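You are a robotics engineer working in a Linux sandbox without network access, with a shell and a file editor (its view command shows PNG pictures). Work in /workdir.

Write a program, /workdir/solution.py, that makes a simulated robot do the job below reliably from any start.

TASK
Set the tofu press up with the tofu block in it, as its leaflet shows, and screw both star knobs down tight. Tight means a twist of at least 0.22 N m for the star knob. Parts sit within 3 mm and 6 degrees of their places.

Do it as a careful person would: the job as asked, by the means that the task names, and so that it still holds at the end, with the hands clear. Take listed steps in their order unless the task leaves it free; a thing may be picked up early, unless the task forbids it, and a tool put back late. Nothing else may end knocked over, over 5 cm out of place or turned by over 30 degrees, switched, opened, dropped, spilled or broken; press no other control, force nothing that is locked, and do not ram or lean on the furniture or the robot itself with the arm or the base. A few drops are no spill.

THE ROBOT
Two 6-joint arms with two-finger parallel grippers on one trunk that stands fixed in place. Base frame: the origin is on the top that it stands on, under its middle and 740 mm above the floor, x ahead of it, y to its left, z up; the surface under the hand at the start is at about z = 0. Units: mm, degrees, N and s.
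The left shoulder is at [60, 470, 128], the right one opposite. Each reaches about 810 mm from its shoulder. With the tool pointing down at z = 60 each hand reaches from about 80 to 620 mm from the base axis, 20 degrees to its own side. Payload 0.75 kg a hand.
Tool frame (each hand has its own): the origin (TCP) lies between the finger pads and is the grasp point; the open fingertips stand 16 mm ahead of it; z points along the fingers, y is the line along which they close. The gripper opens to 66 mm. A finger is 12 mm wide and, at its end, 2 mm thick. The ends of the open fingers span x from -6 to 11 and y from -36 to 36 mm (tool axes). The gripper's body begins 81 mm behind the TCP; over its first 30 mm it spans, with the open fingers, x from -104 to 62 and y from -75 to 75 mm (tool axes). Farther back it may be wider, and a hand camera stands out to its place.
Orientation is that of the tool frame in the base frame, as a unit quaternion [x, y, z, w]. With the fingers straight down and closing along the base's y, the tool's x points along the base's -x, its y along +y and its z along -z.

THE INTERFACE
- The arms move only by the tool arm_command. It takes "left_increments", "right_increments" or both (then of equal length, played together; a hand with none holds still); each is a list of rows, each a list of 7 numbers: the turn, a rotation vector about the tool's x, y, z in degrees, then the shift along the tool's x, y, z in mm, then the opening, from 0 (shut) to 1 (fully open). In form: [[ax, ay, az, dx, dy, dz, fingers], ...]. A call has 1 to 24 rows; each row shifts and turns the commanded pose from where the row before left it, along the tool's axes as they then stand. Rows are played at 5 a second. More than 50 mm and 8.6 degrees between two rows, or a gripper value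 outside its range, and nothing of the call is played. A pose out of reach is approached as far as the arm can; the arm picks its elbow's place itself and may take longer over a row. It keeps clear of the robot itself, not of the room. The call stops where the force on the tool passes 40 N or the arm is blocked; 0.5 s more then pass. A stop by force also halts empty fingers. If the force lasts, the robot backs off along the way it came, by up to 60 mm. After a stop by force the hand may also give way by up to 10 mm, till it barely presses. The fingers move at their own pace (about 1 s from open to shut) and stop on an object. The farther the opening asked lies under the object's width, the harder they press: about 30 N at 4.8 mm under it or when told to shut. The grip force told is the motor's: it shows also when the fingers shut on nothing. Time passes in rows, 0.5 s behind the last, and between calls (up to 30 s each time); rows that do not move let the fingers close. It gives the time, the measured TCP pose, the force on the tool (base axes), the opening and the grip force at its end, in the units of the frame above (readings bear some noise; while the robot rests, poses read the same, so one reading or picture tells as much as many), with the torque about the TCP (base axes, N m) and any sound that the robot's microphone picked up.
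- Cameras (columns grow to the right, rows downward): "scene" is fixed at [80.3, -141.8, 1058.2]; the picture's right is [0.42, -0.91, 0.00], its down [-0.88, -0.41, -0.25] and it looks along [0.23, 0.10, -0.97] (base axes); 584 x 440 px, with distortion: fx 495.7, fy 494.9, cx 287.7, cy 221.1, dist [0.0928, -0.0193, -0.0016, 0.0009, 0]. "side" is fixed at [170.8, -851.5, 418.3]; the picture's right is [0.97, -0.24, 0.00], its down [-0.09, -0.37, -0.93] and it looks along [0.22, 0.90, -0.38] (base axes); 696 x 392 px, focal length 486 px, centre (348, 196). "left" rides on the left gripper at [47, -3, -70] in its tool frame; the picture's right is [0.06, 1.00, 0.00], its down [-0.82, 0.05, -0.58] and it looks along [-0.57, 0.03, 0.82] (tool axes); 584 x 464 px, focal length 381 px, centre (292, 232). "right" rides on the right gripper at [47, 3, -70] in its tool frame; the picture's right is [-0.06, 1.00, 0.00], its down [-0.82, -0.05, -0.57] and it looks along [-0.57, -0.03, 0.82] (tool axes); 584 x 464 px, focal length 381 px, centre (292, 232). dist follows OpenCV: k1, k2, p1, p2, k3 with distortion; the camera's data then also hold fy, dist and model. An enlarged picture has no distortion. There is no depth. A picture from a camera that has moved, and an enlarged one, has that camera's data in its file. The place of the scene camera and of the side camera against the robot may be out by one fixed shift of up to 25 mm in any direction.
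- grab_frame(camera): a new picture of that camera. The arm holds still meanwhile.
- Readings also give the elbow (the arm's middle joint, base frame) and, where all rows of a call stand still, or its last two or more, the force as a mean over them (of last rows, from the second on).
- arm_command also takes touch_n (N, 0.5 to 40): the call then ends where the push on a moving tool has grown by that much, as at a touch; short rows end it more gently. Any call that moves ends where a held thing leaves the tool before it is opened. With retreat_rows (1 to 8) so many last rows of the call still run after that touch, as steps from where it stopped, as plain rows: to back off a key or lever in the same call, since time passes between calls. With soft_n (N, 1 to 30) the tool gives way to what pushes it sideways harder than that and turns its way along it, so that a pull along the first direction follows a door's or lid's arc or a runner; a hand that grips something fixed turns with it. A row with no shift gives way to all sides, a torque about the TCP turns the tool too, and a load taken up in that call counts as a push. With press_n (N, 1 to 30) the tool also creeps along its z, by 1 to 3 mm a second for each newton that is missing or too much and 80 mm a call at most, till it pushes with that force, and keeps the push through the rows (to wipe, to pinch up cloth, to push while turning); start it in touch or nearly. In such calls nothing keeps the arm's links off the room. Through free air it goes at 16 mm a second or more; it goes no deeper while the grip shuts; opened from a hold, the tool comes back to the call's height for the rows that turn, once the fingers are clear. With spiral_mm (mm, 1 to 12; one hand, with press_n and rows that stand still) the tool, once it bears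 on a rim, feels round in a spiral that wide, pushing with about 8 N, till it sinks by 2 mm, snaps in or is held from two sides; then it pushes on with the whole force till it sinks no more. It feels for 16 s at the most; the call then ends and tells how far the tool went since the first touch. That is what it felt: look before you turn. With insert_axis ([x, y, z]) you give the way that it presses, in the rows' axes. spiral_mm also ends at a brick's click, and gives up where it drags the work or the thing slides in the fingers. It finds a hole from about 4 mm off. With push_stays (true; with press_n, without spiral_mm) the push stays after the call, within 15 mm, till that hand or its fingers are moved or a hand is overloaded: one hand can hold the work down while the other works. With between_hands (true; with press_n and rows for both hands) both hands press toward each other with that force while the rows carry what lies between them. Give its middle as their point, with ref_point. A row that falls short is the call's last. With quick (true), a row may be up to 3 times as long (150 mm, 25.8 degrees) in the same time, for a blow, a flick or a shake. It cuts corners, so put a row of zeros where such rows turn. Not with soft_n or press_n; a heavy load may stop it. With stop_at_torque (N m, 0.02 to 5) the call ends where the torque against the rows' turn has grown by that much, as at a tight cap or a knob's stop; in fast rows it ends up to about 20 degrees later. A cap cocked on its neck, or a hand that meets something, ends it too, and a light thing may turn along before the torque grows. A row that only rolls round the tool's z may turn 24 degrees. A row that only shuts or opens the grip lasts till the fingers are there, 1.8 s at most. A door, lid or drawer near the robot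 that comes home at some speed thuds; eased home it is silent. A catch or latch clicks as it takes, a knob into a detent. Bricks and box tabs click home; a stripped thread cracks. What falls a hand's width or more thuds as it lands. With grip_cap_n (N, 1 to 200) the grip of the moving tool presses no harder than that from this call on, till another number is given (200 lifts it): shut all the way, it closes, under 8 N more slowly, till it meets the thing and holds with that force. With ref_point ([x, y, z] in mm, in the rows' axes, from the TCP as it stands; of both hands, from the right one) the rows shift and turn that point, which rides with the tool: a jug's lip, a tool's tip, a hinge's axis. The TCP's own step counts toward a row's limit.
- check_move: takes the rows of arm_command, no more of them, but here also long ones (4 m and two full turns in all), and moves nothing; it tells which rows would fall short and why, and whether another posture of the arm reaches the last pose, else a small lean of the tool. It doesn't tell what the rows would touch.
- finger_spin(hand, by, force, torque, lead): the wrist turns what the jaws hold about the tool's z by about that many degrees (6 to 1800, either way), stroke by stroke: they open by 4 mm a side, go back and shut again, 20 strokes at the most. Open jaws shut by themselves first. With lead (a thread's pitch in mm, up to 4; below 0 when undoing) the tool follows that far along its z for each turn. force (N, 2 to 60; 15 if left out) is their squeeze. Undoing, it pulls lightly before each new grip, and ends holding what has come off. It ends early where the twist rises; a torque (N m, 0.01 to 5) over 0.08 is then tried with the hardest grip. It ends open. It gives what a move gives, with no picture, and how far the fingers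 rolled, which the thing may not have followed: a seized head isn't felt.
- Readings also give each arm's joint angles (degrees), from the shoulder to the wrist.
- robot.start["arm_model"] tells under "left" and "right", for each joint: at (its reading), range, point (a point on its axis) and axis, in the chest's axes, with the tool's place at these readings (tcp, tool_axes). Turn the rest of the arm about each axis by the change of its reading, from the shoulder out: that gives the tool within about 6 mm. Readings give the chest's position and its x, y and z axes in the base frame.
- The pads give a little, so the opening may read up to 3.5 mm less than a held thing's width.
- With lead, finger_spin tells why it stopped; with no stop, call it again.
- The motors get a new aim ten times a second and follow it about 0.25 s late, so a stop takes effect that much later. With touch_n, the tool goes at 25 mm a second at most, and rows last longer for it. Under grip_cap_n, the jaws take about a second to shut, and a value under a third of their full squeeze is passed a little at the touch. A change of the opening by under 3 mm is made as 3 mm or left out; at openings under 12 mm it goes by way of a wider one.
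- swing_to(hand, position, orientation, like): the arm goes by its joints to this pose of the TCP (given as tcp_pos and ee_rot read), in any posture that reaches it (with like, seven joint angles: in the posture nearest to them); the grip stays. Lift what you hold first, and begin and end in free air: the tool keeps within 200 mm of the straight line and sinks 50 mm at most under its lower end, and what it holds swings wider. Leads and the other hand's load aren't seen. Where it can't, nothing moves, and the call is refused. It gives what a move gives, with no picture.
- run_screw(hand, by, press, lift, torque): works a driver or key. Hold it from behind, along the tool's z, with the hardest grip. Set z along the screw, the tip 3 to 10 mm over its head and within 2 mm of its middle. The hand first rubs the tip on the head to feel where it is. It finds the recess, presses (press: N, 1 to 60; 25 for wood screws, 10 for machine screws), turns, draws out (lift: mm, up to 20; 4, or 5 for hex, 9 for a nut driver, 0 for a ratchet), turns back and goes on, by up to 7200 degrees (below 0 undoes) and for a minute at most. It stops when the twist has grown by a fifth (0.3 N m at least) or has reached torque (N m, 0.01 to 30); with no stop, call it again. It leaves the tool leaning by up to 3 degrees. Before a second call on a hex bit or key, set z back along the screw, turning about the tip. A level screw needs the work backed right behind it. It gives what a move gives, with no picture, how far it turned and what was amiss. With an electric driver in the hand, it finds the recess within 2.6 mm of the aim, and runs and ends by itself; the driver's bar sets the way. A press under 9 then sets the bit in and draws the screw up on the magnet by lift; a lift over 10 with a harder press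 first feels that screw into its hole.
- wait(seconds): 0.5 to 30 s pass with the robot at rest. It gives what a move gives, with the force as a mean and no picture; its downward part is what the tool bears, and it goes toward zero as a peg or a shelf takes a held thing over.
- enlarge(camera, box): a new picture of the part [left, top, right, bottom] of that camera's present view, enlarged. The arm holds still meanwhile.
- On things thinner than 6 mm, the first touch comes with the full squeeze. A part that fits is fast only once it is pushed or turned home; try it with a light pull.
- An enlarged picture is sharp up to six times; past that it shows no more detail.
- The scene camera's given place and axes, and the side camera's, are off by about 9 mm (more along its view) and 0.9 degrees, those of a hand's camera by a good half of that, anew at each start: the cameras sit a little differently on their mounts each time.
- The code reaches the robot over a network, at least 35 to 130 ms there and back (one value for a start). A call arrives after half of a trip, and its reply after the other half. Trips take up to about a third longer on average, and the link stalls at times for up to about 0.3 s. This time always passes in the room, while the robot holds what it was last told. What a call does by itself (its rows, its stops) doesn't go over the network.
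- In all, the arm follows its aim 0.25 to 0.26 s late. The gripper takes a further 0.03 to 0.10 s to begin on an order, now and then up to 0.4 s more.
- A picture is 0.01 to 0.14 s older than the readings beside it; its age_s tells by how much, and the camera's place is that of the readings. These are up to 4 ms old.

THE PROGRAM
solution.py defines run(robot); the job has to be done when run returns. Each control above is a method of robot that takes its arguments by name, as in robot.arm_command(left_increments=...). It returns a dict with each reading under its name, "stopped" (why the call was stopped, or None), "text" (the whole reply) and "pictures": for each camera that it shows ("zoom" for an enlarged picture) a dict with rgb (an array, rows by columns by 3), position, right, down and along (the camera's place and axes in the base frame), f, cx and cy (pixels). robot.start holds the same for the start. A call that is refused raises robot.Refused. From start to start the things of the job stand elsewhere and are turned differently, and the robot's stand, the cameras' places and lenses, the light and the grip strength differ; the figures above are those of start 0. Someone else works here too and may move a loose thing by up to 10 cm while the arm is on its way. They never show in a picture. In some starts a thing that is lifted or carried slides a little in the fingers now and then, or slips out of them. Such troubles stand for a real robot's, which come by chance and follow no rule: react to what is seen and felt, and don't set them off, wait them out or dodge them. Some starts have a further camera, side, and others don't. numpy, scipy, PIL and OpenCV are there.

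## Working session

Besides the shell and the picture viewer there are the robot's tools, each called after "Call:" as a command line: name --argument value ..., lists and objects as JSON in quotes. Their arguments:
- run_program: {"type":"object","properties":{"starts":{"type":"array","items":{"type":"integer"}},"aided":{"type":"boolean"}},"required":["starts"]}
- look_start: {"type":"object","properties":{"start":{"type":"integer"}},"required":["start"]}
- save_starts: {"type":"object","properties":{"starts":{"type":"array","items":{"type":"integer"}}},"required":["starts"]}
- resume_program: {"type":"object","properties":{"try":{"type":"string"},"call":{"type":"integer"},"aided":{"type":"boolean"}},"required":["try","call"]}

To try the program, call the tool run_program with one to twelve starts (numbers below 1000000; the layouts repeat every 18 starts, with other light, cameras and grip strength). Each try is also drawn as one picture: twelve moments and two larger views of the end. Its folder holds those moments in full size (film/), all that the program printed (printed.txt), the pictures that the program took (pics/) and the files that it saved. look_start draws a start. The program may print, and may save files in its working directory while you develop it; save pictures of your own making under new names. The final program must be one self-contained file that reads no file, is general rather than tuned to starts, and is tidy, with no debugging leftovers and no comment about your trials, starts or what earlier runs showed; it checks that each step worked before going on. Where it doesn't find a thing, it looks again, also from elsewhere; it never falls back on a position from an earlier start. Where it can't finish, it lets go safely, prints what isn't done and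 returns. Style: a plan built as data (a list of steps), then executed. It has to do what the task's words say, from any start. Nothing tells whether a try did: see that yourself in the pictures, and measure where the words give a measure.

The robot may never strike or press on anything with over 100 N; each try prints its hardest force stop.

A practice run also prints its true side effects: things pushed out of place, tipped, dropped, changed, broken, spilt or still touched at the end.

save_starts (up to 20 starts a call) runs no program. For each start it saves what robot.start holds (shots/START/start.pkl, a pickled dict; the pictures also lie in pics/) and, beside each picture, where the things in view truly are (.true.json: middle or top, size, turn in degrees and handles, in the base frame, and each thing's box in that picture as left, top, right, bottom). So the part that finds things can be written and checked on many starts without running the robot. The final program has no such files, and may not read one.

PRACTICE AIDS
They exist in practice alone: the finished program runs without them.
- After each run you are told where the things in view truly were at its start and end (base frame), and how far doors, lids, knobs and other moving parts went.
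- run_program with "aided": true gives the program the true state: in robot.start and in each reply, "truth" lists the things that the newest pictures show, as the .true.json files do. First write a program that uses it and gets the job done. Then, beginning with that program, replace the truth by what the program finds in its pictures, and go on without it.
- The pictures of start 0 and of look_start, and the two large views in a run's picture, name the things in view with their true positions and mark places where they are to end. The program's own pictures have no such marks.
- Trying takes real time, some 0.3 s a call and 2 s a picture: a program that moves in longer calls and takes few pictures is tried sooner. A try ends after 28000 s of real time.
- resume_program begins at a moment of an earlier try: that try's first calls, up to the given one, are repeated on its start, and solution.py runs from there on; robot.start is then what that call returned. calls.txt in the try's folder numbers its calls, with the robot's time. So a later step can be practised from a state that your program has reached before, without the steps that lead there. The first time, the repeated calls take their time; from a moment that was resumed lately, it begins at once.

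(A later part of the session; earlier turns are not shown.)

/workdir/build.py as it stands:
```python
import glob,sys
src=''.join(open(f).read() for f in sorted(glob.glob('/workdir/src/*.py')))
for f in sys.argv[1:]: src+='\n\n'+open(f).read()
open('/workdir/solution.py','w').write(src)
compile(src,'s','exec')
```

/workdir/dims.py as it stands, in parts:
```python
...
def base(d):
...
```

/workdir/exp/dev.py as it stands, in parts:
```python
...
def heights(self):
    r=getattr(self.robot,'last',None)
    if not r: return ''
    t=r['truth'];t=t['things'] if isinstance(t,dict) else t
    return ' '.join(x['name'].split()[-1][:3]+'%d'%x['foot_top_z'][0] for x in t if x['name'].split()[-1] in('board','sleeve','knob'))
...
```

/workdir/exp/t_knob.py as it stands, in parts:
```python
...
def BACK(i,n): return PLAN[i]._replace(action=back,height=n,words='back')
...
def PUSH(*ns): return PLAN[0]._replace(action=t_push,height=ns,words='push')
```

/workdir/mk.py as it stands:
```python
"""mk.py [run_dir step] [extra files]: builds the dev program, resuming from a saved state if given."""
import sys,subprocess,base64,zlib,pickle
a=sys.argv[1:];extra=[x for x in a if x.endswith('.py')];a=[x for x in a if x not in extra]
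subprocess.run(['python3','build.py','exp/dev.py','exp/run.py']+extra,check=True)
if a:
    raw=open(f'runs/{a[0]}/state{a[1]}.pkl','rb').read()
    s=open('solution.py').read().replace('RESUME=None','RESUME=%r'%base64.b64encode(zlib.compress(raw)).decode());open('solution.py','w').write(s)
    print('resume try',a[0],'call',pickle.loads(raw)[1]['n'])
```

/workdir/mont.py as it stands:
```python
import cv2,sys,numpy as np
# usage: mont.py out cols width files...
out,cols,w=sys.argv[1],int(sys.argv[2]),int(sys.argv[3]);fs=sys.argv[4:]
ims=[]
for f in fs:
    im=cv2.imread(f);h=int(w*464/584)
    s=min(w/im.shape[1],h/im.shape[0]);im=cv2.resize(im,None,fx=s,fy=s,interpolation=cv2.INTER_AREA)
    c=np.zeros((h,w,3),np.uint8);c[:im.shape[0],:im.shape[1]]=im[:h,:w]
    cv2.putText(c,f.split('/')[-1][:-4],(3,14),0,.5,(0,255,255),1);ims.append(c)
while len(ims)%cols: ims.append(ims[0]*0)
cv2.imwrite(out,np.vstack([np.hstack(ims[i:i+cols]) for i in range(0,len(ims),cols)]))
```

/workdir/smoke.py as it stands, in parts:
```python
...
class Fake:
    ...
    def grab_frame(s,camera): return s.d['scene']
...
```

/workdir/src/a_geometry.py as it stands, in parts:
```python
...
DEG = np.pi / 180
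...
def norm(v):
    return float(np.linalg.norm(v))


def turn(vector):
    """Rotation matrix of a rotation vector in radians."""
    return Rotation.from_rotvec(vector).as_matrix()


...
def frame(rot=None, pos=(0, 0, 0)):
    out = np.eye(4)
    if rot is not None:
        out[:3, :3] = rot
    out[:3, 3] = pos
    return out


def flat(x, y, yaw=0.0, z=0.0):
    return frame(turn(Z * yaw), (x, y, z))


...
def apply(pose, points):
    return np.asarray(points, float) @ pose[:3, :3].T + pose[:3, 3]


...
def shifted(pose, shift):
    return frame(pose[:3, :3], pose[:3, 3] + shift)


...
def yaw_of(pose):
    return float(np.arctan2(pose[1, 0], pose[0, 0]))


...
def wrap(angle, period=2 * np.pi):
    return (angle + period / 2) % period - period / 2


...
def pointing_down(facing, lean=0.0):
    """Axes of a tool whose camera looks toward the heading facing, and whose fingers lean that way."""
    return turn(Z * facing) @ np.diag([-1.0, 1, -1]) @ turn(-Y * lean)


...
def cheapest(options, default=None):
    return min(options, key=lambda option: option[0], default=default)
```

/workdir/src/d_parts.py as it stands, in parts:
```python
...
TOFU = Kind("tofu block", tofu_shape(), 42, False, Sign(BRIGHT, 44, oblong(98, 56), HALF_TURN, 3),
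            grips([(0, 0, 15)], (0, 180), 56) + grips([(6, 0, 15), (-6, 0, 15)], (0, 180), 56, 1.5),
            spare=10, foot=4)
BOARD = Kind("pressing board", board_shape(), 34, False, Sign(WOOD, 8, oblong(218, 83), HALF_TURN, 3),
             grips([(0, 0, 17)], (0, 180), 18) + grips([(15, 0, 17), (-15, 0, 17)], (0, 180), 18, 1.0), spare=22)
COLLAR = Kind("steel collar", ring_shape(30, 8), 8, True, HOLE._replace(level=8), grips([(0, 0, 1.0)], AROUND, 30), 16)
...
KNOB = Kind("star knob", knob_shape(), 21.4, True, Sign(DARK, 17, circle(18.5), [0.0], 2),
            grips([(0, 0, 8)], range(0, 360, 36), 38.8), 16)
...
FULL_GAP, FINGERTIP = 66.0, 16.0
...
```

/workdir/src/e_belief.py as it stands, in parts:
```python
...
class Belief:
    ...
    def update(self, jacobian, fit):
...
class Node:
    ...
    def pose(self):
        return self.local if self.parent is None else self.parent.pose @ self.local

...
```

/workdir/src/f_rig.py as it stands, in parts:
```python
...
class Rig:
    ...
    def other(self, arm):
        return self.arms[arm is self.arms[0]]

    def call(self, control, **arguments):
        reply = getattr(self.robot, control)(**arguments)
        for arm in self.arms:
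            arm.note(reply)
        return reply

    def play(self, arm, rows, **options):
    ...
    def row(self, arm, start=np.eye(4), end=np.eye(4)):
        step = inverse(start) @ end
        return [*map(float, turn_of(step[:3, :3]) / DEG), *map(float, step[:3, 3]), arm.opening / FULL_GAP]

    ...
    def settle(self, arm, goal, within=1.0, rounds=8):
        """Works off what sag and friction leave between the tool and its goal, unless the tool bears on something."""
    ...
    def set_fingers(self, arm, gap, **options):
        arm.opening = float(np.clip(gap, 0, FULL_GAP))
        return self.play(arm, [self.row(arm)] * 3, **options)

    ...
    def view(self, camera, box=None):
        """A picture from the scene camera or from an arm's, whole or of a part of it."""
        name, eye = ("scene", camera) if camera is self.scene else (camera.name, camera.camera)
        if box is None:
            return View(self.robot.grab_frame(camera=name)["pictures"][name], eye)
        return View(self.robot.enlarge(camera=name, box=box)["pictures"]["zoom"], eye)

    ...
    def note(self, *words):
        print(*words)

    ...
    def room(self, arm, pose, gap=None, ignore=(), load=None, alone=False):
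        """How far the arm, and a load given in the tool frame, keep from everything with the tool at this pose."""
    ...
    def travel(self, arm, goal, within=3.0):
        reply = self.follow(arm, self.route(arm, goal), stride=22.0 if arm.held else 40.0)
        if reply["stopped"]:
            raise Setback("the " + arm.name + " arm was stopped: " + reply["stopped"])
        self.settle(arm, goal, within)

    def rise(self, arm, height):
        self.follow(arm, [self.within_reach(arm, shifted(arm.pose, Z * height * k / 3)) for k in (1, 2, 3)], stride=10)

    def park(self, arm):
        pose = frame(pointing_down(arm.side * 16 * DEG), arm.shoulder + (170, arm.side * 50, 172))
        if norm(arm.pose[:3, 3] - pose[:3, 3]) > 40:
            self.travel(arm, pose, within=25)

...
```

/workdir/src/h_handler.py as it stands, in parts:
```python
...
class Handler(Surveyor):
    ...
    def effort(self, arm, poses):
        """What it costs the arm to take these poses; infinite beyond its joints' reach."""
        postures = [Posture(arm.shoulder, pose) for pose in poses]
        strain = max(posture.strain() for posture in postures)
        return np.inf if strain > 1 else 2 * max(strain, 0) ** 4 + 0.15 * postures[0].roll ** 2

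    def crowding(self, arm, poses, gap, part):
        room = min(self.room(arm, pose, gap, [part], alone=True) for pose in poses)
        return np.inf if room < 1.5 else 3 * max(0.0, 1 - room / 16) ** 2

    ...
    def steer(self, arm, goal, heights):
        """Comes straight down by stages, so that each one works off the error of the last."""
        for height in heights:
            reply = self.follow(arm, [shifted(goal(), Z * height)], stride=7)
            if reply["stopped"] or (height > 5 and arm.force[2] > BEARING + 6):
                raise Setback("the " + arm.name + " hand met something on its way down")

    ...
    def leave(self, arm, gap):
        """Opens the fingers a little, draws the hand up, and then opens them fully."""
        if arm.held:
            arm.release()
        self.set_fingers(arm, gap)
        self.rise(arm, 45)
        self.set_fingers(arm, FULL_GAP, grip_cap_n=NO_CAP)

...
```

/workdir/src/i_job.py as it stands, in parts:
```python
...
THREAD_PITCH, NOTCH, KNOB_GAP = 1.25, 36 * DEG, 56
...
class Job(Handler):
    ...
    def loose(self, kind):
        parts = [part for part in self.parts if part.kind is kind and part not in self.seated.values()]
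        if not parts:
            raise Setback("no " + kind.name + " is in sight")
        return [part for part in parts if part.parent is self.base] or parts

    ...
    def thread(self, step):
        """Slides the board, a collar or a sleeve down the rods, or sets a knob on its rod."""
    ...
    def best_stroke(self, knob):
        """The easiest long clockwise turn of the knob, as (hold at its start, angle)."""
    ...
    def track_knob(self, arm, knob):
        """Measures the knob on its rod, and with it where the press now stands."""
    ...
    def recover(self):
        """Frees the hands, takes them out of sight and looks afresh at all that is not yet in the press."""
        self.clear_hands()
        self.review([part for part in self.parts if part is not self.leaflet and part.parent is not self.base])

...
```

```bash
cd /workdir; ./kl 036_start35; grep -h "grip tofu" runs/029_*/fits.txt runs/02[0-7]*/fits.txt
```

```text
# == 12 push call 902 cpu 0
# NOTE free board 73.83 tool 300.5 F -0.4 block [32.0, 74.0] t0 [98.0, 56.0, 42.0] [258.0, 63.0, 53.0] | board [
# NOTE over board 73.64 tool 126.8 F 0.8 block [32.0, 74.0] t0 [98.0, 56.0, 42.0] [258.0, 63.0, 53.0] | board [
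# NOTE 1 board 72.26 tool 122.1 F 1.7 block [31.0, 73.0] t0 [98.0, 56.0, 42.0] [258.0, 63.0, 52.0] | board [
# NOTE 2 board 70.58 tool 120.5 F 3.2 block [30.0, 72.0] t0 [98.0, 56.0, 42.0] [258.0, 63.0, 51.0] | board [
# NOTE 3 board 68.57 tool 118.1 F 3.4 block [29.0, 71.0] t0 [98.0, 56.0, 42.0] [258.0, 63.0, 50.0] | board [
# NOTE 4 board 67.58 tool 117.2 F 4.7 block [29.0, 71.0] t0 [98.0, 56.0, 42.0] [258.0, 62.0, 50.0] | board [
# NOTE 6 board 66.13 tool 115.8 F 6.4 block [28.0, 70.0] t0 [98.0, 56.0, 42.0] [258.0, 62.0, 49.0] | board [
# NOTE 8 board 63.69 tool 113.2 F 8.5 block [27.0, 69.0] t0 [98.0, 56.0, 42.0] [258.0, 62.0, 48.0] | board [
# NOTE off board 71.03 tool 138.0 F -2.4 block [31.0, 73.0] t0 [98.0, 56.0, 42.0] [258.0, 62.0, 52.0] | board [
# NOTE later board 71.28 tool 140.5 F -0.6 block [31.0, 73.0] t0 [98.0, 56.0, 42.0] [258.0, 62.0, 52.0] | board [
# == 13 screw the first knob tight call 943 cpu 2
# turned 215 [-0.07]  z 120.5  79.1 boa71 sle93 sle93 kno120 kno121
# turned 215 [-0.05]  z 119.9  78.9 boa71 sle93 sle93 kno119 kno121
# turned 216 [-0.07]  z 119.1  78.9 boa71 sle93 sle93 kno118 kno121
# turned 215 [-0.04]  z 118.4  79.6 boa71 sle93 sle93 kno118 kno121
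# turned 215 [-0.05]  z 117.6  80.1 boa71 sle93 sle93 kno117 kno121
# turned 176 [-0.02, (175.4, -0.27, ''), (175.8, -0.55, '')]  z 116.8  79.9 boa70 sle92 sle92 kno116 kno121
# == 14 look call 1013 cpu 3
# TRUTH block [30.0, 72.0] t0 [98.0, 56.0, 42.0] [257.0, 64.0, 51.0] | board [70.0, 104.0] t0 | sleeve [92.0, 116.0] t0 | sleeve [92.0, 116.0] t0 | knob [116.0, 137.0] t0 | knob [121.0, 142.0] t0
#   grip tofu block 46.6 7.2 [-0.29 -0.65 56.03] [ 0.5 -1.2  2.2]
#   grip tofu block 46.8 7.2 [-1.15 -1.58 30.16] [0.  0.5 1.1]
#   grip tofu block 46.7 6.0 [ 1.23 -0.16 31.33] [-0.3  0.   4.2]
#   grip tofu block 46.7 7.2 [-5.13 -0.58 30.95] [-0.1 -0.3  4.5]
#   grip tofu block 46.2 7.8 [-0.31 -1.06 30.06] [ 0.1 -0.2  3.6]
```

```bash
cd /workdir; cat >> exp/t_knob.py <<'E'
def t_poke(self,step):
    part=self.seated.get((BOARD.name,0)) or self.seated.get((TOFU.name,0)) or self.loose(TOFU)[0]
    for arm in self.arms: self.park(arm)
    arm=self.arms[0]
    poses=[frame(pointing_down(yaw_of(self.base.pose)+f*DEG,l*DEG),apply(part.pose,(0,0,part.kind.height+16))) for l in(0,10,20) for f in range(0,360,30)]
    goal=cheapest([(self.effort(arm,[p])-0.05*self.room(arm,p,0,[part]),p) for p in poses])[1]
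    self.set_fingers(arm,0);self.travel(arm,shifted(goal,Z*45));self.steer(arm,lambda:goal,(20,10,4));self.settle(arm,shifted(goal,Z*3))
    log=[]
    for n in step.height:
        self.play(arm,[self.row(arm)]*12,press_n=n,push_stays=True);log.append((n,round(float(arm.pose[2,3]-goal[2,3]),1),round(float(arm.force[2]),1)))
    self.note('NOTE poke',part.name,log)
    self.rise(arm,60);self.set_fingers(arm,FULL_GAP);self.park(arm)
def POKE(*ns): return PLAN[0]._replace(action=t_poke,height=ns,words='poke')
E
cat > exp/p.py <<'E'
PLAN=PLAN[:3]+[POKE(1,2,3),PLAN[3],POKE(1,2,3)]
E
python3 mk.py 029_start36 3 exp/t_knob.py exp/p.py
```

```text
resume try 029_start36 call 195
```

Call:
resume_program --try "029_start36" --call 195 --aided true

```text
start 36: the program ran to its end; ended at 376 s after 106 calls; force stops 0; side effects: none; picture: runs/037_start36/film.png
truly, at the start (base frame, mm): press base middle [406.0, 10.0, 66.0], turned -83.0 degrees; drip pan middle [366.0, 241.0, 11.0], turned -105.0 degrees; draining grid middle [153.0, 69.0, 19.0], turned -53.0 degrees; tofu block middle [410.0, 428.0, 25.0], turned -78.0 degrees; pressing board middle [441.0, -236.0, 17.0], turned -85.0 degrees; steel collar middle [252.0, -123.0, 4.0], turned 68.0 degrees; spacer sleeve middle [647.0, -235.0, 12.0], turned -127.0 degrees; steel collar middle [179.0, -302.0, 4.0], turned -48.0 degrees; spacer sleeve middle [275.0, -51.0, 12.0], turned -139.0 degrees; star knob middle [323.0, -210.0, 11.0], turned -86.0 degrees; star knob middle [381.0, -415.0, 11.0], turned -90.0 degrees; tofu press leaflet middle [613.0, 43.0, 133.0], turned -90.0 degrees
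truly, at the end (base frame, mm): press base middle [406.0, 10.0, 66.0], turned -83.0 degrees; drip pan middle [406.0, 10.0, 31.0], turned -83.0 degrees; draining grid middle [406.0, 8.0, 43.0], turned -83.0 degrees; tofu block middle [407.0, 9.0, 53.0], turned -83.0 degrees; pressing board middle [405.0, 11.0, 91.0], turned -83.0 degrees; steel collar middle [252.0, -123.0, 4.0], turned 68.0 degrees; spacer sleeve middle [647.0, -235.0, 12.0], turned -127.0 degrees; steel collar middle [179.0, -302.0, 4.0], turned -48.0 degrees; spacer sleeve middle [275.0, -51.0, 12.0], turned -139.0 degrees; star knob middle [323.0, -210.0, 11.0], turned -86.0 degrees; star knob middle [381.0, -415.0, 11.0], turned -90.0 degrees; tofu dish middle [411.0, 428.0, 5.0], turned -78.0 degrees; salt pot middle [307.0, -790.0, 21.0], turned -90.0 degrees; juice glass middle [397.0, -790.0, 43.0], turned -90.0 degrees
```

```bash
cd /workdir; ./kl 037_start36; grep CONFIRM runs/037_start36/fits.txt
```

```text
# == 3 poke call 196 cpu 0
# NOTE poke tofu block [(1, -0.5, 2.9), (2, -3.2, 3.5), (3, -3.8, 4.9)]
# == 4 put the pressing board on the rods call 214 cpu 1
# == 5 poke call 287 cpu 3
# NOTE poke pressing board [(1, 3.8, 2.4), (2, 3.6, 4.7), (3, 3.6, 5.3)]
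# CONFIRM pressing board True [ 2.05 -0.45  0.12  0.48]
```

```bash
cd /workdir; cat > exp/t_flip.py <<'E'
WANT={}
TRUE_YAW={}
def learn(self):
    t=self.robot.last['truth'];t=t['things'] if isinstance(t,dict) else t
    for p in self.inventory[1:6]:
        for x in t:
            if x['name']=={'base':'press base'}.get(p.name,p.name): TRUE_YAW[p.name]=int(abs(wrap(x['yaw']*DEG-yaw_of(p.pose)))>np.pi/2)
    self.note('NOTE flips',TRUE_YAW,[(x['name'].split()[-1],x['yaw'],x['centre']) for x in t if x['name'].split()[-1] in('base','pan','grid','block','board')])
def t_learn(self,step):
    for arm in self.arms: self.park(arm)
    self.robot.grab_frame(camera='scene');learn(self)
LEARN=PLAN[0]._replace(action=t_learn,words='learn')
def best_landing(self, arm, part, grip, local, seat, rise):
    options=[];angles=range(0,360,15) if part.kind.round else (0,180)
    if part.name in WANT and norm(seat[:2,3]-self.base.pose[:2,3])<3 and abs(wrap(yaw_of(seat)-yaw_of(self.base.pose)))<0.1:
        angles=[180*((WANT[part.name]+TRUE_YAW[part.name]+TRUE_YAW['base'])%2)]
    for angle in angles:
        turned = seat @ flat(0, 0, angle * DEG)
        poses = [shifted(turned @ local, Z * height) for height in (8 if part.kind is COLLAR else 0, rise)]
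        options.append((self.effort(arm, poses), turned, poses))
    best = (np.inf, None)
    for effort, turned, poses in sorted(options, key=lambda option: option[0]):
        if effort < best[0]:
            best = cheapest([best, (effort + self.crowding(arm, poses, grip.width + 8, part), turned)])
    return best
Handler.best_landing=best_landing
E
cat > exp/p.py <<'E'
WANT.update({'pressing board':1})
PLAN=PLAN[:3]+[LEARN,PLAN[3],POKE(1,2,3),LEARN]
E
python3 mk.py 029_start36 3 exp/t_knob.py exp/t_flip.py exp/p.py
```

```text
resume try 029_start36 call 195
```

Call:
resume_program --try "029_start36" --call 195 --aided true

```text
start 36: the program ran to its end; ended at 335 s after 86 calls; force stops 0; side effects: none; picture: runs/038_start36/film.png
truly, at the start (base frame, mm): press base middle [406.0, 10.0, 66.0], turned -83.0 degrees; drip pan middle [366.0, 241.0, 11.0], turned -105.0 degrees; draining grid middle [153.0, 69.0, 19.0], turned -53.0 degrees; tofu block middle [410.0, 428.0, 25.0], turned -78.0 degrees; pressing board middle [441.0, -236.0, 17.0], turned -85.0 degrees; steel collar middle [252.0, -123.0, 4.0], turned 68.0 degrees; spacer sleeve middle [647.0, -235.0, 12.0], turned -127.0 degrees; steel collar middle [179.0, -302.0, 4.0], turned -48.0 degrees; spacer sleeve middle [275.0, -51.0, 12.0], turned -139.0 degrees; star knob middle [323.0, -210.0, 11.0], turned -86.0 degrees; star knob middle [381.0, -415.0, 11.0], turned -90.0 degrees; tofu press leaflet middle [613.0, 43.0, 133.0], turned -90.0 degrees
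truly, at the end (base frame, mm): press base middle [406.0, 10.0, 66.0], turned -83.0 degrees; drip pan middle [406.0, 10.0, 31.0], turned -83.0 degrees; draining grid middle [405.0, 9.0, 43.0], turned -83.0 degrees; tofu block middle [406.0, 10.0, 53.0], turned -83.0 degrees; pressing board middle [405.0, 10.0, 91.0], turned 97.0 degrees; steel collar middle [252.0, -123.0, 4.0], turned 68.0 degrees; spacer sleeve middle [647.0, -235.0, 12.0], turned -127.0 degrees; steel collar middle [179.0, -302.0, 4.0], turned -48.0 degrees; spacer sleeve middle [275.0, -51.0, 12.0], turned -139.0 degrees; star knob middle [323.0, -210.0, 11.0], turned -86.0 degrees; star knob middle [381.0, -415.0, 11.0], turned -90.0 degrees; tofu dish middle [411.0, 428.0, 5.0], turned -78.0 degrees; salt pot middle [307.0, -790.0, 21.0], turned -90.0 degrees; juice glass middle [397.0, -790.0, 43.0], turned -90.0 degrees
```

```bash
cd /workdir; ./kl 038_start36; grep "CONFIRM\|hold" runs/038_start36/fits.txt
```

```text
# == 3 learn call 196 cpu 0
# NOTE flips {'base': 0, 'pressing board': 1, 'drip pan': 1, 'draining grid': 1, 'tofu block': 1} [('base', -83.0, [406.0, 10.0, 66.0]), ('pan', -83.0, [406.0, 10.0, 31.0]), ('grid', -83.0, [405.0, 9.0, 43.0]), ('block', -83.0, [406.0, 10.0, 53.0]), ('board', -85.0, [441.0, -236.0, 17.0])]
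# == 4 put the pressing board on the rods call 198 cpu 0
# == 5 poke call 266 cpu 3
# NOTE poke pressing board [(1, 3.7, 1.2), (2, 3.4, 4.2), (3, 0.4, 1.9)]
# == 6 learn call 279 cpu 3
# NOTE flips {'base': 0, 'pressing board': 1, 'drip pan': 1, 'draining grid': 1, 'tofu block': 1} [('base', -83.0, [406.0, 10.0, 66.0]), ('pan', -83.0, [406.0, 10.0, 31.0]), ('grid', -83.0, [405.0, 9.0, 43.0]), ('block', -83.0, [406.0, 10.0, 53.0]), ('board', 97.0, [405.0, 10.0, 91.0])]
# hold pressing board right 4.79 [ 0.  0. 17.] 180.0 lean 24 
# CONFIRM pressing board True [ 2.03 -0.39  0.4   0.24]
```

```bash
cd /workdir; ls runs/034_start36/pics | grep "right.png" | sort -n | tail -22 | tr '\n' ' '; echo;  ls runs/036_start35/pics | grep "right.png" | sort -n | tail -12 | tr '\n' ' '; ls runs/034_start36 | grep fit | head -30 | tr '\n' ' '; python3 mont.py tmp/m.png 2 584 runs/034_start36/fit004.jpg runs/034_start36/fit016.jpg runs/036_start35/fit004.jpg runs/036_start35/fit016.jpg
```

```text
1062_right.png 1069_right.png 1071_right.png 1073_right.png 1075_right.png 1077_right.png 1079_right.png 1081_right.png 1083_right.png 1085_right.png 1094_right.png 1100_right.png 1110_right.png 1137_right.png 
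974_right.png 982_right.png 984_right.png 986_right.png 988_right.png 990_right.png 992_right.png 994_right.png 996_right.png 999_right.png 1086_right.png fit001.jpg fit002.jpg fit003.jpg fit004.jpg fit005.jpg fit006.jpg fit007.jpg fit008.jpg fit009.jpg fit010.jpg fit011.jpg fit012.jpg fit013.jpg fit014.jpg fit015.jpg fit016.jpg fit017.jpg fit018.jpg fit019.jpg fit020.jpg fit021.jpg fit022.jpg fit023.jpg fit024.jpg fit025.jpg fit026.jpg fit027.jpg fit028.jpg fit029.jpg fits.txt 
```

View /workdir/tmp/m.png

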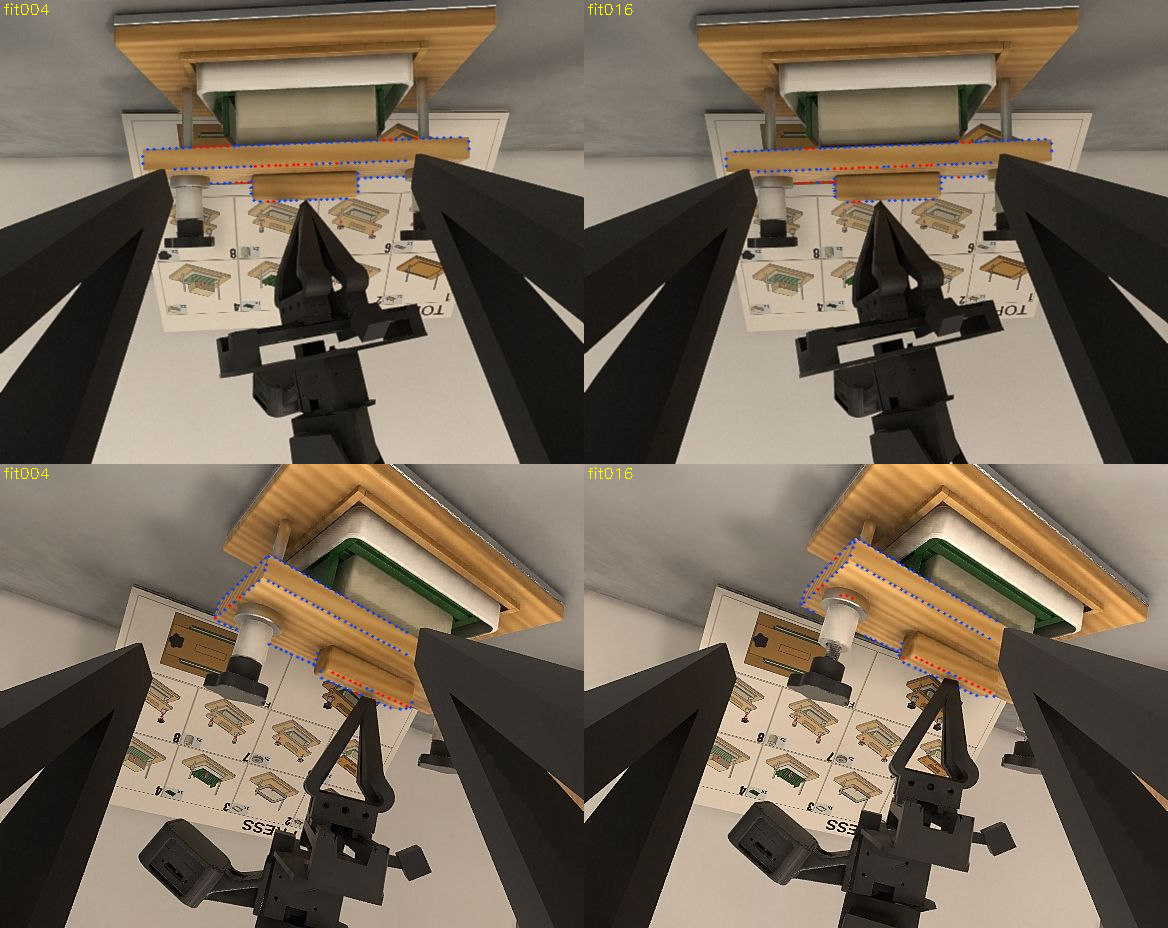

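```bash
cd /workdir; cat > exp/p.py <<'E'
WANT.update({'pressing board':1})
PLAN=PLAN[:3]+[LEARN,PLAN[3],PUSH(2,4,5),LEARN]
E
python3 mk.py 029_start36 3 exp/t_knob.py exp/t_flip.py exp/p.py
```

```text
resume try 029_start36 call 195
```

Call:
resume_program --try "029_start36" --call 195 --aided true

```text
start 36: the program ran to its end; ended at 371 s after 96 calls; force stops 0; side effects: none; picture: runs/039_start36/film.png
truly, at the start (base frame, mm): press base middle [406.0, 10.0, 66.0], turned -83.0 degrees; drip pan middle [366.0, 241.0, 11.0], turned -105.0 degrees; draining grid middle [153.0, 69.0, 19.0], turned -53.0 degrees; tofu block middle [410.0, 428.0, 25.0], turned -78.0 degrees; pressing board middle [441.0, -236.0, 17.0], turned -85.0 degrees; steel collar middle [252.0, -123.0, 4.0], turned 68.0 degrees; spacer sleeve middle [647.0, -235.0, 12.0], turned -127.0 degrees; steel collar middle [179.0, -302.0, 4.0], turned -48.0 degrees; spacer sleeve middle [275.0, -51.0, 12.0], turned -139.0 degrees; star knob middle [323.0, -210.0, 11.0], turned -86.0 degrees; star knob middle [381.0, -415.0, 11.0], turned -90.0 degrees; tofu press leaflet middle [613.0, 43.0, 133.0], turned -90.0 degrees
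truly, at the end (base frame, mm): press base middle [406.0, 10.0, 66.0], turned -83.0 degrees; drip pan middle [406.0, 10.0, 31.0], turned -83.0 degrees; draining grid middle [406.0, 8.0, 43.0], turned -83.0 degrees; tofu block middle [407.0, 9.0, 53.0], turned -84.0 degrees; pressing board middle [407.0, 9.0, 91.0], turned 97.0 degrees; steel collar middle [252.0, -123.0, 4.0], turned 68.0 degrees; spacer sleeve middle [647.0, -235.0, 12.0], turned -127.0 degrees; steel collar middle [179.0, -302.0, 4.0], turned -48.0 degrees; spacer sleeve middle [275.0, -51.0, 12.0], turned -139.0 degrees; star knob middle [323.0, -210.0, 11.0], turned -86.0 degrees; star knob middle [381.0, -415.0, 11.0], turned -90.0 degrees; tofu dish middle [411.0, 428.0, 5.0], turned -78.0 degrees; juice glass middle [397.0, -790.0, 43.0], turned -90.0 degrees
```

```bash
cd /workdir; ./kl 039_start36 200; grep "CONFIRM\|hold" runs/039_start36/fits.txt; sed -i 's/board.:1/board'"'"':0/' exp/p.py; cat exp/p.py; python3 mk.py 029_start36 3 exp/t_knob.py exp/t_flip.py exp/p.py
```

```text
# == 3 learn call 196 cpu 0
# NOTE flips {'base': 0, 'pressing board': 1, 'drip pan': 1, 'draining grid': 1, 'tofu block': 1} [('base', -83.0, [406.0, 10.0, 66.0]), ('pan', -83.0, [406.0, 10.0, 31.0]), ('grid', -83.0, [405.0, 9.
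# == 4 put the pressing board on the rods call 198 cpu 0
# == 5 push call 265 cpu 3
# NOTE free board 74.4 tool 297.3 F -0.6 block [32.0, 74.0] t0 [98.0, 56.0, 42.0] [406.0, 11.0, 53.0] | board [
# NOTE over board 74.24 tool 129.2 F 1.9 block [32.0, 74.0] t0 [98.0, 56.0, 42.0] [406.0, 11.0, 53.0] | board [
# NOTE 2 board 71.31 tool 123.9 F 2.6 block [31.0, 73.0] t0 [98.0, 56.0, 42.0] [406.0, 11.0, 52.0] | board [
# NOTE 4 board 67.32 tool 119.7 F 5.3 block [28.0, 70.0] t0 [98.0, 56.0, 42.0] [407.0, 10.0, 49.0] | board [
# NOTE 5 board 66.1 tool 118.3 F 7.2 block [28.0, 70.0] t0 [98.0, 56.0, 42.0] [407.0, 10.0, 49.0] | board [
# NOTE off board 73.84 tool 143.0 F -2.0 block [32.0, 74.0] t0 [98.0, 56.0, 42.0] [407.0, 9.0, 53.0] | board [7
# NOTE later board 73.88 tool 145.2 F -1.3 block [32.0, 74.0] t0 [98.0, 56.0, 42.0] [407.0, 9.0, 53.0] | board [7
# == 6 learn call 289 cpu 4
# NOTE flips {'base': 0, 'pressing board': 1, 'drip pan': 1, 'draining grid': 1, 'tofu block': 1} [('base', -83.0, [406.0, 10.0, 66.0]), ('pan', -83.0, [406.0, 10.0, 31.0]), ('grid', -83.0, [406.0, 8.
# hold pressing board right 4.79 [ 0.  0. 17.] 180.0 lean 24 
# CONFIRM pressing board True [ 1.65 -0.46  0.06  0.25]
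WANT.update({'pressing board':0})
PLAN=PLAN[:3]+[LEARN,PLAN[3],PUSH(2,4,5),LEARN]
resume try 029_start36 call 195
```

Call:
resume_program --try "029_start36" --call 195 --aided true

```text
start 36: the program ran to its end; ended at 370 s after 91 calls; force stops 0; side effects: none; picture: runs/040_start36/film.png
truly, at the start (base frame, mm): press base middle [406.0, 10.0, 66.0], turned -83.0 degrees; drip pan middle [366.0, 241.0, 11.0], turned -105.0 degrees; draining grid middle [153.0, 69.0, 19.0], turned -53.0 degrees; tofu block middle [410.0, 428.0, 25.0], turned -78.0 degrees; pressing board middle [441.0, -236.0, 17.0], turned -85.0 degrees; steel collar middle [252.0, -123.0, 4.0], turned 68.0 degrees; spacer sleeve middle [647.0, -235.0, 12.0], turned -127.0 degrees; steel collar middle [179.0, -302.0, 4.0], turned -48.0 degrees; spacer sleeve middle [275.0, -51.0, 12.0], turned -139.0 degrees; star knob middle [323.0, -210.0, 11.0], turned -86.0 degrees; star knob middle [381.0, -415.0, 11.0], turned -90.0 degrees; tofu press leaflet middle [613.0, 43.0, 133.0], turned -90.0 degrees
truly, at the end (base frame, mm): press base middle [406.0, 10.0, 66.0], turned -83.0 degrees; drip pan middle [406.0, 10.0, 31.0], turned -83.0 degrees; draining grid middle [406.0, 9.0, 43.0], turned -83.0 degrees; tofu block middle [407.0, 10.0, 53.0], turned -84.0 degrees; pressing board middle [407.0, 9.0, 91.0], turned -83.0 degrees; steel collar middle [252.0, -123.0, 4.0], turned 68.0 degrees; spacer sleeve middle [647.0, -235.0, 12.0], turned -127.0 degrees; steel collar middle [179.0, -302.0, 4.0], turned -48.0 degrees; spacer sleeve middle [275.0, -51.0, 12.0], turned -139.0 degrees; star knob middle [323.0, -210.0, 11.0], turned -86.0 degrees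; star knob middle [381.0, -415.0, 11.0], turned -90.0 degrees; tofu dish middle [411.0, 428.0, 5.0], turned -78.0 degrees; salt pot middle [307.0, -790.0, 21.0], turned -90.0 degrees; juice glass middle [397.0, -790.0, 43.0], turned -90.0 degrees
```

```bash
cd /workdir; ./kl 040_start36 200; grep "CONFIRM\|hold" runs/040_start36/fits.txt
```

```text
# == 3 learn call 196 cpu 0
# NOTE flips {'base': 0, 'pressing board': 1, 'drip pan': 1, 'draining grid': 1, 'tofu block': 1} [('base', -83.0, [406.0, 10.0, 66.0]), ('pan', -83.0, [406.0, 10.0, 31.0]), ('grid', -83.0, [405.0, 9.
# == 4 put the pressing board on the rods call 198 cpu 0
# == 5 push call 260 cpu 3
# NOTE free board 74.4 tool 299.2 F 0.6 block [32.0, 74.0] t0 [98.0, 56.0, 42.0] [407.0, 11.0, 53.0] | board [
# NOTE over board 74.48 tool 127.8 F 0.7 block [32.0, 74.0] t0 [98.0, 56.0, 42.0] [407.0, 11.0, 53.0] | board [
# NOTE 2 board 72.08 tool 124.7 F 2.8 block [30.0, 72.0] t0 [98.0, 56.0, 42.0] [407.0, 11.0, 51.0] | board [
# NOTE 4 board 70.74 tool 123.6 F 6.1 block [29.0, 71.0] t0 [98.0, 56.0, 42.0] [407.0, 10.0, 50.0] | board [
# NOTE 5 board 70.65 tool 123.5 F 5.7 block [29.0, 71.0] t0 [98.0, 56.0, 42.0] [407.0, 10.0, 50.0] | board [
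# NOTE off board 74.03 tool 150.0 F -0.9 block [32.0, 74.0] t0 [98.0, 56.0, 42.0] [407.0, 10.0, 53.0] | board [
# NOTE later board 74.07 tool 151.3 F -0.4 block [32.0, 74.0] t0 [98.0, 56.0, 42.0] [407.0, 10.0, 53.0] | board [
# == 6 learn call 284 cpu 4
# NOTE flips {'base': 0, 'pressing board': 1, 'drip pan': 1, 'draining grid': 1, 'tofu block': 1} [('base', -83.0, [406.0, 10.0, 66.0]), ('pan', -83.0, [406.0, 10.0, 31.0]), ('grid', -83.0, [406.0, 9.
# hold pressing board right 3.78 [ 0.  0. 17.] 0.0 lean 24 
# CONFIRM pressing board True [ 1.51 -0.9   0.3   0.28]
```

```bash
cd /workdir; cat >> exp/t_knob.py <<'E'
def t_spin(self,step):
    knob=self.seated[KNOB.name,step.rod];hold,angle=self.best_stroke(knob)
    arm,facing=hold.arm,yaw_of(knob.local)-angle/2
    def goal():
        spin=facing+wrap(yaw_of(knob.local)-facing,NOTCH)
        return frame(self.base.pose[:3,:3]@turn(Z*spin),knob.pose[:3,3])@hold.local
    self.park(self.other(arm));self.travel(arm,shifted(goal(),Z*35));self.track_knob(arm,knob)
    self.set_fingers(arm,KNOB_GAP);self.steer(arm,goal,(20,10,3));self.settle(arm,goal(),within=1.0,rounds=5)
    for k in range(step.height):
        r=self.call('finger_spin',hand=arm.name,by=720,force=20,torque=0.3,lead=1.25);self.view(arm)
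        self.note('NOTE spin',r['text'].split('\n')[-1][:260],'|',r['stopped'],self.heights())
    self.leave(arm,KNOB_GAP)
def SPIN(i,n): return PLAN[i]._replace(action=t_spin,height=n,words='spin')
E
cat > exp/p.py <<'E'
PLAN=PLAN[:12]+[SPIN(12,3),L,PLAN[13],BACK(12,6),L,PLAN[13],BACK(13,1),L]
E
python3 mk.py 029_start35 12 exp/t_knob.py exp/p.py
```

```text
resume try 029_start35 call 901
```

Call:
resume_program --try "029_start35" --call 901 --aided true

```text
start 35: the program ran to its end; ended at 1423 s after 127 calls; force stops 0; side effects: none; picture: runs/041_start35/film.png
truly, at the start (base frame, mm): press base middle [259.0, 63.0, 66.0], turned -102.0 degrees; drip pan middle [378.0, 320.0, 11.0], turned -83.0 degrees; draining grid middle [136.0, 286.0, 19.0], turned 105.0 degrees; tofu block middle [269.0, 482.0, 25.0], turned -93.0 degrees; pressing board middle [414.0, -257.0, 17.0], turned 20.0 degrees; steel collar middle [391.0, 194.0, 4.0], turned 145.0 degrees; spacer sleeve middle [325.0, -426.0, 12.0], turned -127.0 degrees; steel collar middle [70.0, -253.0, 4.0], turned -120.0 degrees; spacer sleeve middle [419.0, 82.0, 12.0], turned -175.0 degrees; star knob middle [311.0, -120.0, 11.0], turned -144.0 degrees; star knob middle [239.0, -215.0, 11.0], turned 53.0 degrees; tofu press leaflet middle [576.0, 65.0, 133.0], turned -90.0 degrees
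truly, at the end (base frame, mm): press base middle [257.0, 64.0, 66.0], turned -101.0 degrees; drip pan middle [257.0, 64.0, 31.0], turned -101.0 degrees; draining grid middle [257.0, 64.0, 43.0], turned 80.0 degrees; tofu block middle [257.0, 63.0, 51.0], turned 79.0 degrees; pressing board middle [256.0, 64.0, 87.0], turned 80.0 degrees; steel collar middle [273.0, 153.0, 88.0], turned 105.0 degrees; spacer sleeve middle [240.0, -24.0, 104.0], turned -53.0 degrees; steel collar middle [240.0, -24.0, 88.0], turned -151.0 degrees; spacer sleeve middle [273.0, 152.0, 104.0], turned -167.0 degrees; star knob middle [273.0, 152.0, 127.0], turned -49.0 degrees; star knob middle [240.0, -25.0, 130.0], turned 61.0 degrees; tofu dish middle [269.0, 481.0, 5.0], turned -93.0 degrees; salt pot middle [257.0, -740.0, 21.0], turned -90.0 degrees; juice glass middle [347.0, -740.0, 43.0], turned -90.0 degrees; oil cruet middle [367.0, -840.0, 46.0], turned -90.0 degrees
```

```bash
cd /workdir; ./kl 041_start35 400; cat >> exp/t_knob.py <<'E'
def t_again(self,step):
    del self.seated[BOARD.name,0];self.recover();self.thread(step)
AGAIN=PLAN[3]._replace(action=t_again,words='again')
E
cat > exp/p.py <<'E'
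PLAN=PLAN[:3]+[PLAN[3],AGAIN,PUSH(2,4,5)]
E
python3 mk.py 029_start36 3 exp/t_knob.py exp/p.py
```

```text
# == 12 spin call 902 cpu 0
# NOTE spin strokes: 6 | None boa72 sle94 sle94 kno118 kno121
# NOTE spin stopped: the twist at the wrist rose to the torque asked for | the twist at the wrist rose to the torque asked for boa70 sle92 sle92 kno116 kno121
# NOTE spin stopped: the twist at the wrist rose to the torque asked for | the twist at the wrist rose to the torque asked for boa70 sle92 sle92 kno116 kno121
# == 13 look call 926 cpu 1
# TRUTH block [30.0, 72.0] t0 [98.0, 56.0, 42.0] [257.0, 63.0, 51.0] | board [70.0, 104.0] t0 | sleeve [92.0, 116.0] t0 | sleeve [92.0, 116.0] t0 | knob [116.0, 137.0] t0 | knob [121.0, 142.0] t0
# == 14 screw the second knob tight call 940 cpu 1
# turned 220 [0.27, (212.5, 0.13, ''), (212.6, -0.19, ''), (213.9, -0.28, ''), (216.1, -0.33, ''), (218.1, -0.32, ''), (219.6, -0.4, ''), (220.3, -0.59, '')]  z 121.0  78.9 boa70 sle92 sle92 kno116 kno120
# == 15 back call 968 cpu 2
# Setback: the star knob is not where it was
# Setback: the star knob is not where it was
# Setback: the star knob is not where it was
# Setback: the star knob is not where it was
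# Setback: the star knob is not where it was
resume try 029_start36 call 195
```

Call:
resume_program --try "029_start36" --call 195 --aided true

```text
start 36: the program ran to its end; ended at 530 s after 278 calls; force stops 0; side effects: none; picture: runs/042_start36/film.png
truly, at the start (base frame, mm): press base middle [406.0, 10.0, 66.0], turned -83.0 degrees; drip pan middle [366.0, 241.0, 11.0], turned -105.0 degrees; draining grid middle [153.0, 69.0, 19.0], turned -53.0 degrees; tofu block middle [410.0, 428.0, 25.0], turned -78.0 degrees; pressing board middle [441.0, -236.0, 17.0], turned -85.0 degrees; steel collar middle [252.0, -123.0, 4.0], turned 68.0 degrees; spacer sleeve middle [647.0, -235.0, 12.0], turned -127.0 degrees; steel collar middle [179.0, -302.0, 4.0], turned -48.0 degrees; spacer sleeve middle [275.0, -51.0, 12.0], turned -139.0 degrees; star knob middle [323.0, -210.0, 11.0], turned -86.0 degrees; star knob middle [381.0, -415.0, 11.0], turned -90.0 degrees; tofu press leaflet middle [613.0, 43.0, 133.0], turned -90.0 degrees
truly, at the end (base frame, mm): press base middle [406.0, 10.0, 66.0], turned -83.0 degrees; drip pan middle [406.0, 10.0, 31.0], turned -83.0 degrees; draining grid middle [405.0, 9.0, 43.0], turned -83.0 degrees; tofu block middle [406.0, 10.0, 53.0], turned -83.0 degrees; pressing board middle [407.0, 9.0, 91.0], turned -83.0 degrees; steel collar middle [252.0, -123.0, 4.0], turned 68.0 degrees; spacer sleeve middle [647.0, -235.0, 12.0], turned -127.0 degrees; steel collar middle [179.0, -302.0, 4.0], turned -48.0 degrees; spacer sleeve middle [275.0, -51.0, 12.0], turned -139.0 degrees; star knob middle [323.0, -210.0, 11.0], turned -86.0 degrees; star knob middle [381.0, -415.0,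 11.0], turned -90.0 degrees; tofu dish middle [411.0, 428.0, 5.0], turned -78.0 degrees
```

```bash
cd /workdir; ./kl 042_start36 200;  grep "CONFIRM\|hold" runs/042_start36/fits.txt; awk '/== 2 /{p=1} /== 4 /{p=0} p' runs/029_start36/fits.txt | grep -v "^fit.* ok" | sed 's/  */ /g' | cut -c1-140
```

```text
# == 3 put the pressing board on the rods call 196 cpu 0
# Setback: the pressing board does not sit right
# == 4 again call 351 cpu 6
# == 5 push call 449 cpu 9
# NOTE free board 74.89 tool 302.8 F 0.5 block [32.0, 74.0] t0 [98.0, 56.0, 42.0] [406.0, 10.0, 53.0] | board [
# NOTE over board 74.72 tool 130.4 F 0.0 block [32.0, 74.0] t0 [98.0, 56.0, 42.0] [406.0, 10.0, 53.0] | board [
# NOTE 2 board 74.65 tool 127.3 F 0.0 block [32.0, 74.0] t0 [98.0, 56.0, 42.0] [406.0, 10.0, 53.0] | board [
# NOTE 4 board 74.43 tool 126.9 F 4.0 block [32.0, 74.0] t0 [98.0, 56.0, 42.0] [406.0, 10.0, 53.0] | board [
# NOTE 5 board 74.44 tool 127.2 F 6.6 block [32.0, 74.0] t0 [98.0, 56.0, 42.0] [406.0, 10.0, 53.0] | board [
# NOTE off board 74.38 tool 154.3 F -1.7 block [32.0, 74.0] t0 [98.0, 56.0, 42.0] [406.0, 10.0, 53.0] | board [
# NOTE later board 74.35 tool 155.7 F -0.9 block [32.0, 74.0] t0 [98.0, 56.0, 42.0] [406.0, 10.0, 53.0] | board [
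# hold pressing board right 3.78 [ 0.  0. 17.] 0.0 lean 24 
# CONFIRM pressing board True [ 2.38 -0.48  0.21  0.47]
# hold pressing board left 1.92 [ 0.  0. 17.] 180.0 lean 18 
# CONFIRM pressing board True [1.62 0.01 0.02 0.49]
# hold pressing board left 1.92 [ 0.  0. 17.] 180.0 lean 18 
# CONFIRM pressing board True [2.23 0.11 0.15 0.31]
# == 2 put the tofu on the grid call 144 cpu 12
# hold tofu block left 1.7 [ 0. 0. 15.] 180.0 lean 6 
# grip tofu block 46.7 6.0 [ 1.23 -0.16 31.33] [-0.3 0. 4.2]
# load [ 1.69 -0.18 31.63] 1.9 46.7
# load [ 1.56 -0.55 31.53] 0.7 46.7
# load [ 2.11 -0.61 30.8 ] 0.3 46.7
# down [ 0.53 0.54 -0.79] [ 4.2 -5.4 3.2] 0.0
# down [ 0.53 0.84 -2.29] [ 3.8 -4.6 5.4] 0.5
# CONFIRM tofu block True [0.58 0.35 0.58 1.52]
# == 3 put the pressing board on the rods call 195 cpu 14
# hold pressing board right 3.78 [ 0. 0. 17.] 0.0 lean 24 
# grip pressing board 17.5 200 [11.63 -0.73 33.09] [-2.5 -1.6 3. ]
# load [11.6 -0.11 32.97] 1.5 17.5
# load [12.2 -0.01 32.81] 0.2 17.5
# load [12.09 -0.02 32.96] 0.3 17.5
# over [ 0.18 0.21 -0.22 -0.11 -0.86 2.89]
# down [-0.4 -1.47 60.18] [5.7 4.9 0.1] 0.4
# down [-0. -1.08 60.81] [ 5.2 6.4 -0.1] 3.0
# down [ 0.61 -1.75 60.82] [-0.4 -1.7 -3.8] 5.0
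# down [-0.21 -1.05 61.02] [-0.8 -2.4 -2.6] 7.2
# down [-0.73 0.74 61.55] [ 1.1 0.3 -1.5] 9.8
# down [-0.74 1.44 61.76] [ 4.5 4. -0.2] 12.0
# then [ 1.82 61.78 0.19 0.78] [ 4.5 4. -0.2]
# felt stopped in row 3 (right hand): it sank and bears again, or is held from two sides; the commanded pose is now the measured one [-1.6 -
fit080 right base BAD sh 0.53 n 102 sur 3.4 rot [-0.01 -0.11 0.06] pos [-0.07 0.29 -0.21] TRUE-est [-1. -3. -1.] tilt 0
# load [12.59 0.18 32.5 ] 0.3 17.5
# now [ 0.82 -5.34 0.09 0.28]
# down [0.44 0.37 2.84] [-3.2 -3. -1.2] 0.0
# down [0.83 0.87 2.65] [-0.3 -1.3 -0.8] 1.8
# down [0.93 0.59 1.65] [-2.3 -4.2 1.2] 2.8
# down [1.02 0.78 1.35] [ 0.8 -1.2 10.2] 4.5
# slid [1.44 1.35 0.06 0.27] [ 0.8 -1.2 10.2]
# CONFIRM pressing board True [ 2.74 -0.31 0.16 0.46]
# Setback: the pressing board does not sit right
# hold pressing board left 1.92 [ 0. 0. 17.] 180.0 lean 18 
# grip pressing board 17.5 200 [10.58 -0.34 33.59] [-1.2 0.2 2.8]
# load [ 8.67 -0.37 36.09] 0.7 17.5
# load [ 8.73 -0.34 35.98] 0.3 17.5
# load [ 8.76 -0.35 35.99] 0.1 17.5
# over [ 0.06 0.2 -0.15 -0.47 -0.07 3.16]
# down [-0.17 -0.17 62.66] [ 4.2 -5.6 -0.9] 2.6
# down [ 0.91 -0.8 60.42] [ 5.5 -6.9 0.1] 2.4
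# down [-0.1 -0.9 58.5] [ 4.8 -6.2 -0.5] 2.4
# down [-0.62 -0.41 56.19] [ 4.5 -7. 0.3] 2.1
# down [-0.77 -0.24 53. ] [ 6.8 -5.9 0. ] 0.9
# then [ 0.74 53. 0.03 0.15] [ 6.8 -5.9 0. ]
# load [ 8.69 -0.31 36.04] 0.2 17.5
# now [ 0.73 53.13 0. 0.23]
# down [-0.43 0.6 1.58] [-2.2 3.5 -3.3] 2.1
# down [ 0.72 -0.25 0.78] [1.9 0. 4.7] 3.3
# slid [0.82 0.78 0.01 0.12] [1.9 0. 4.7]
# CONFIRM pressing board True [1.83 0.49 0.13 0.58]
```

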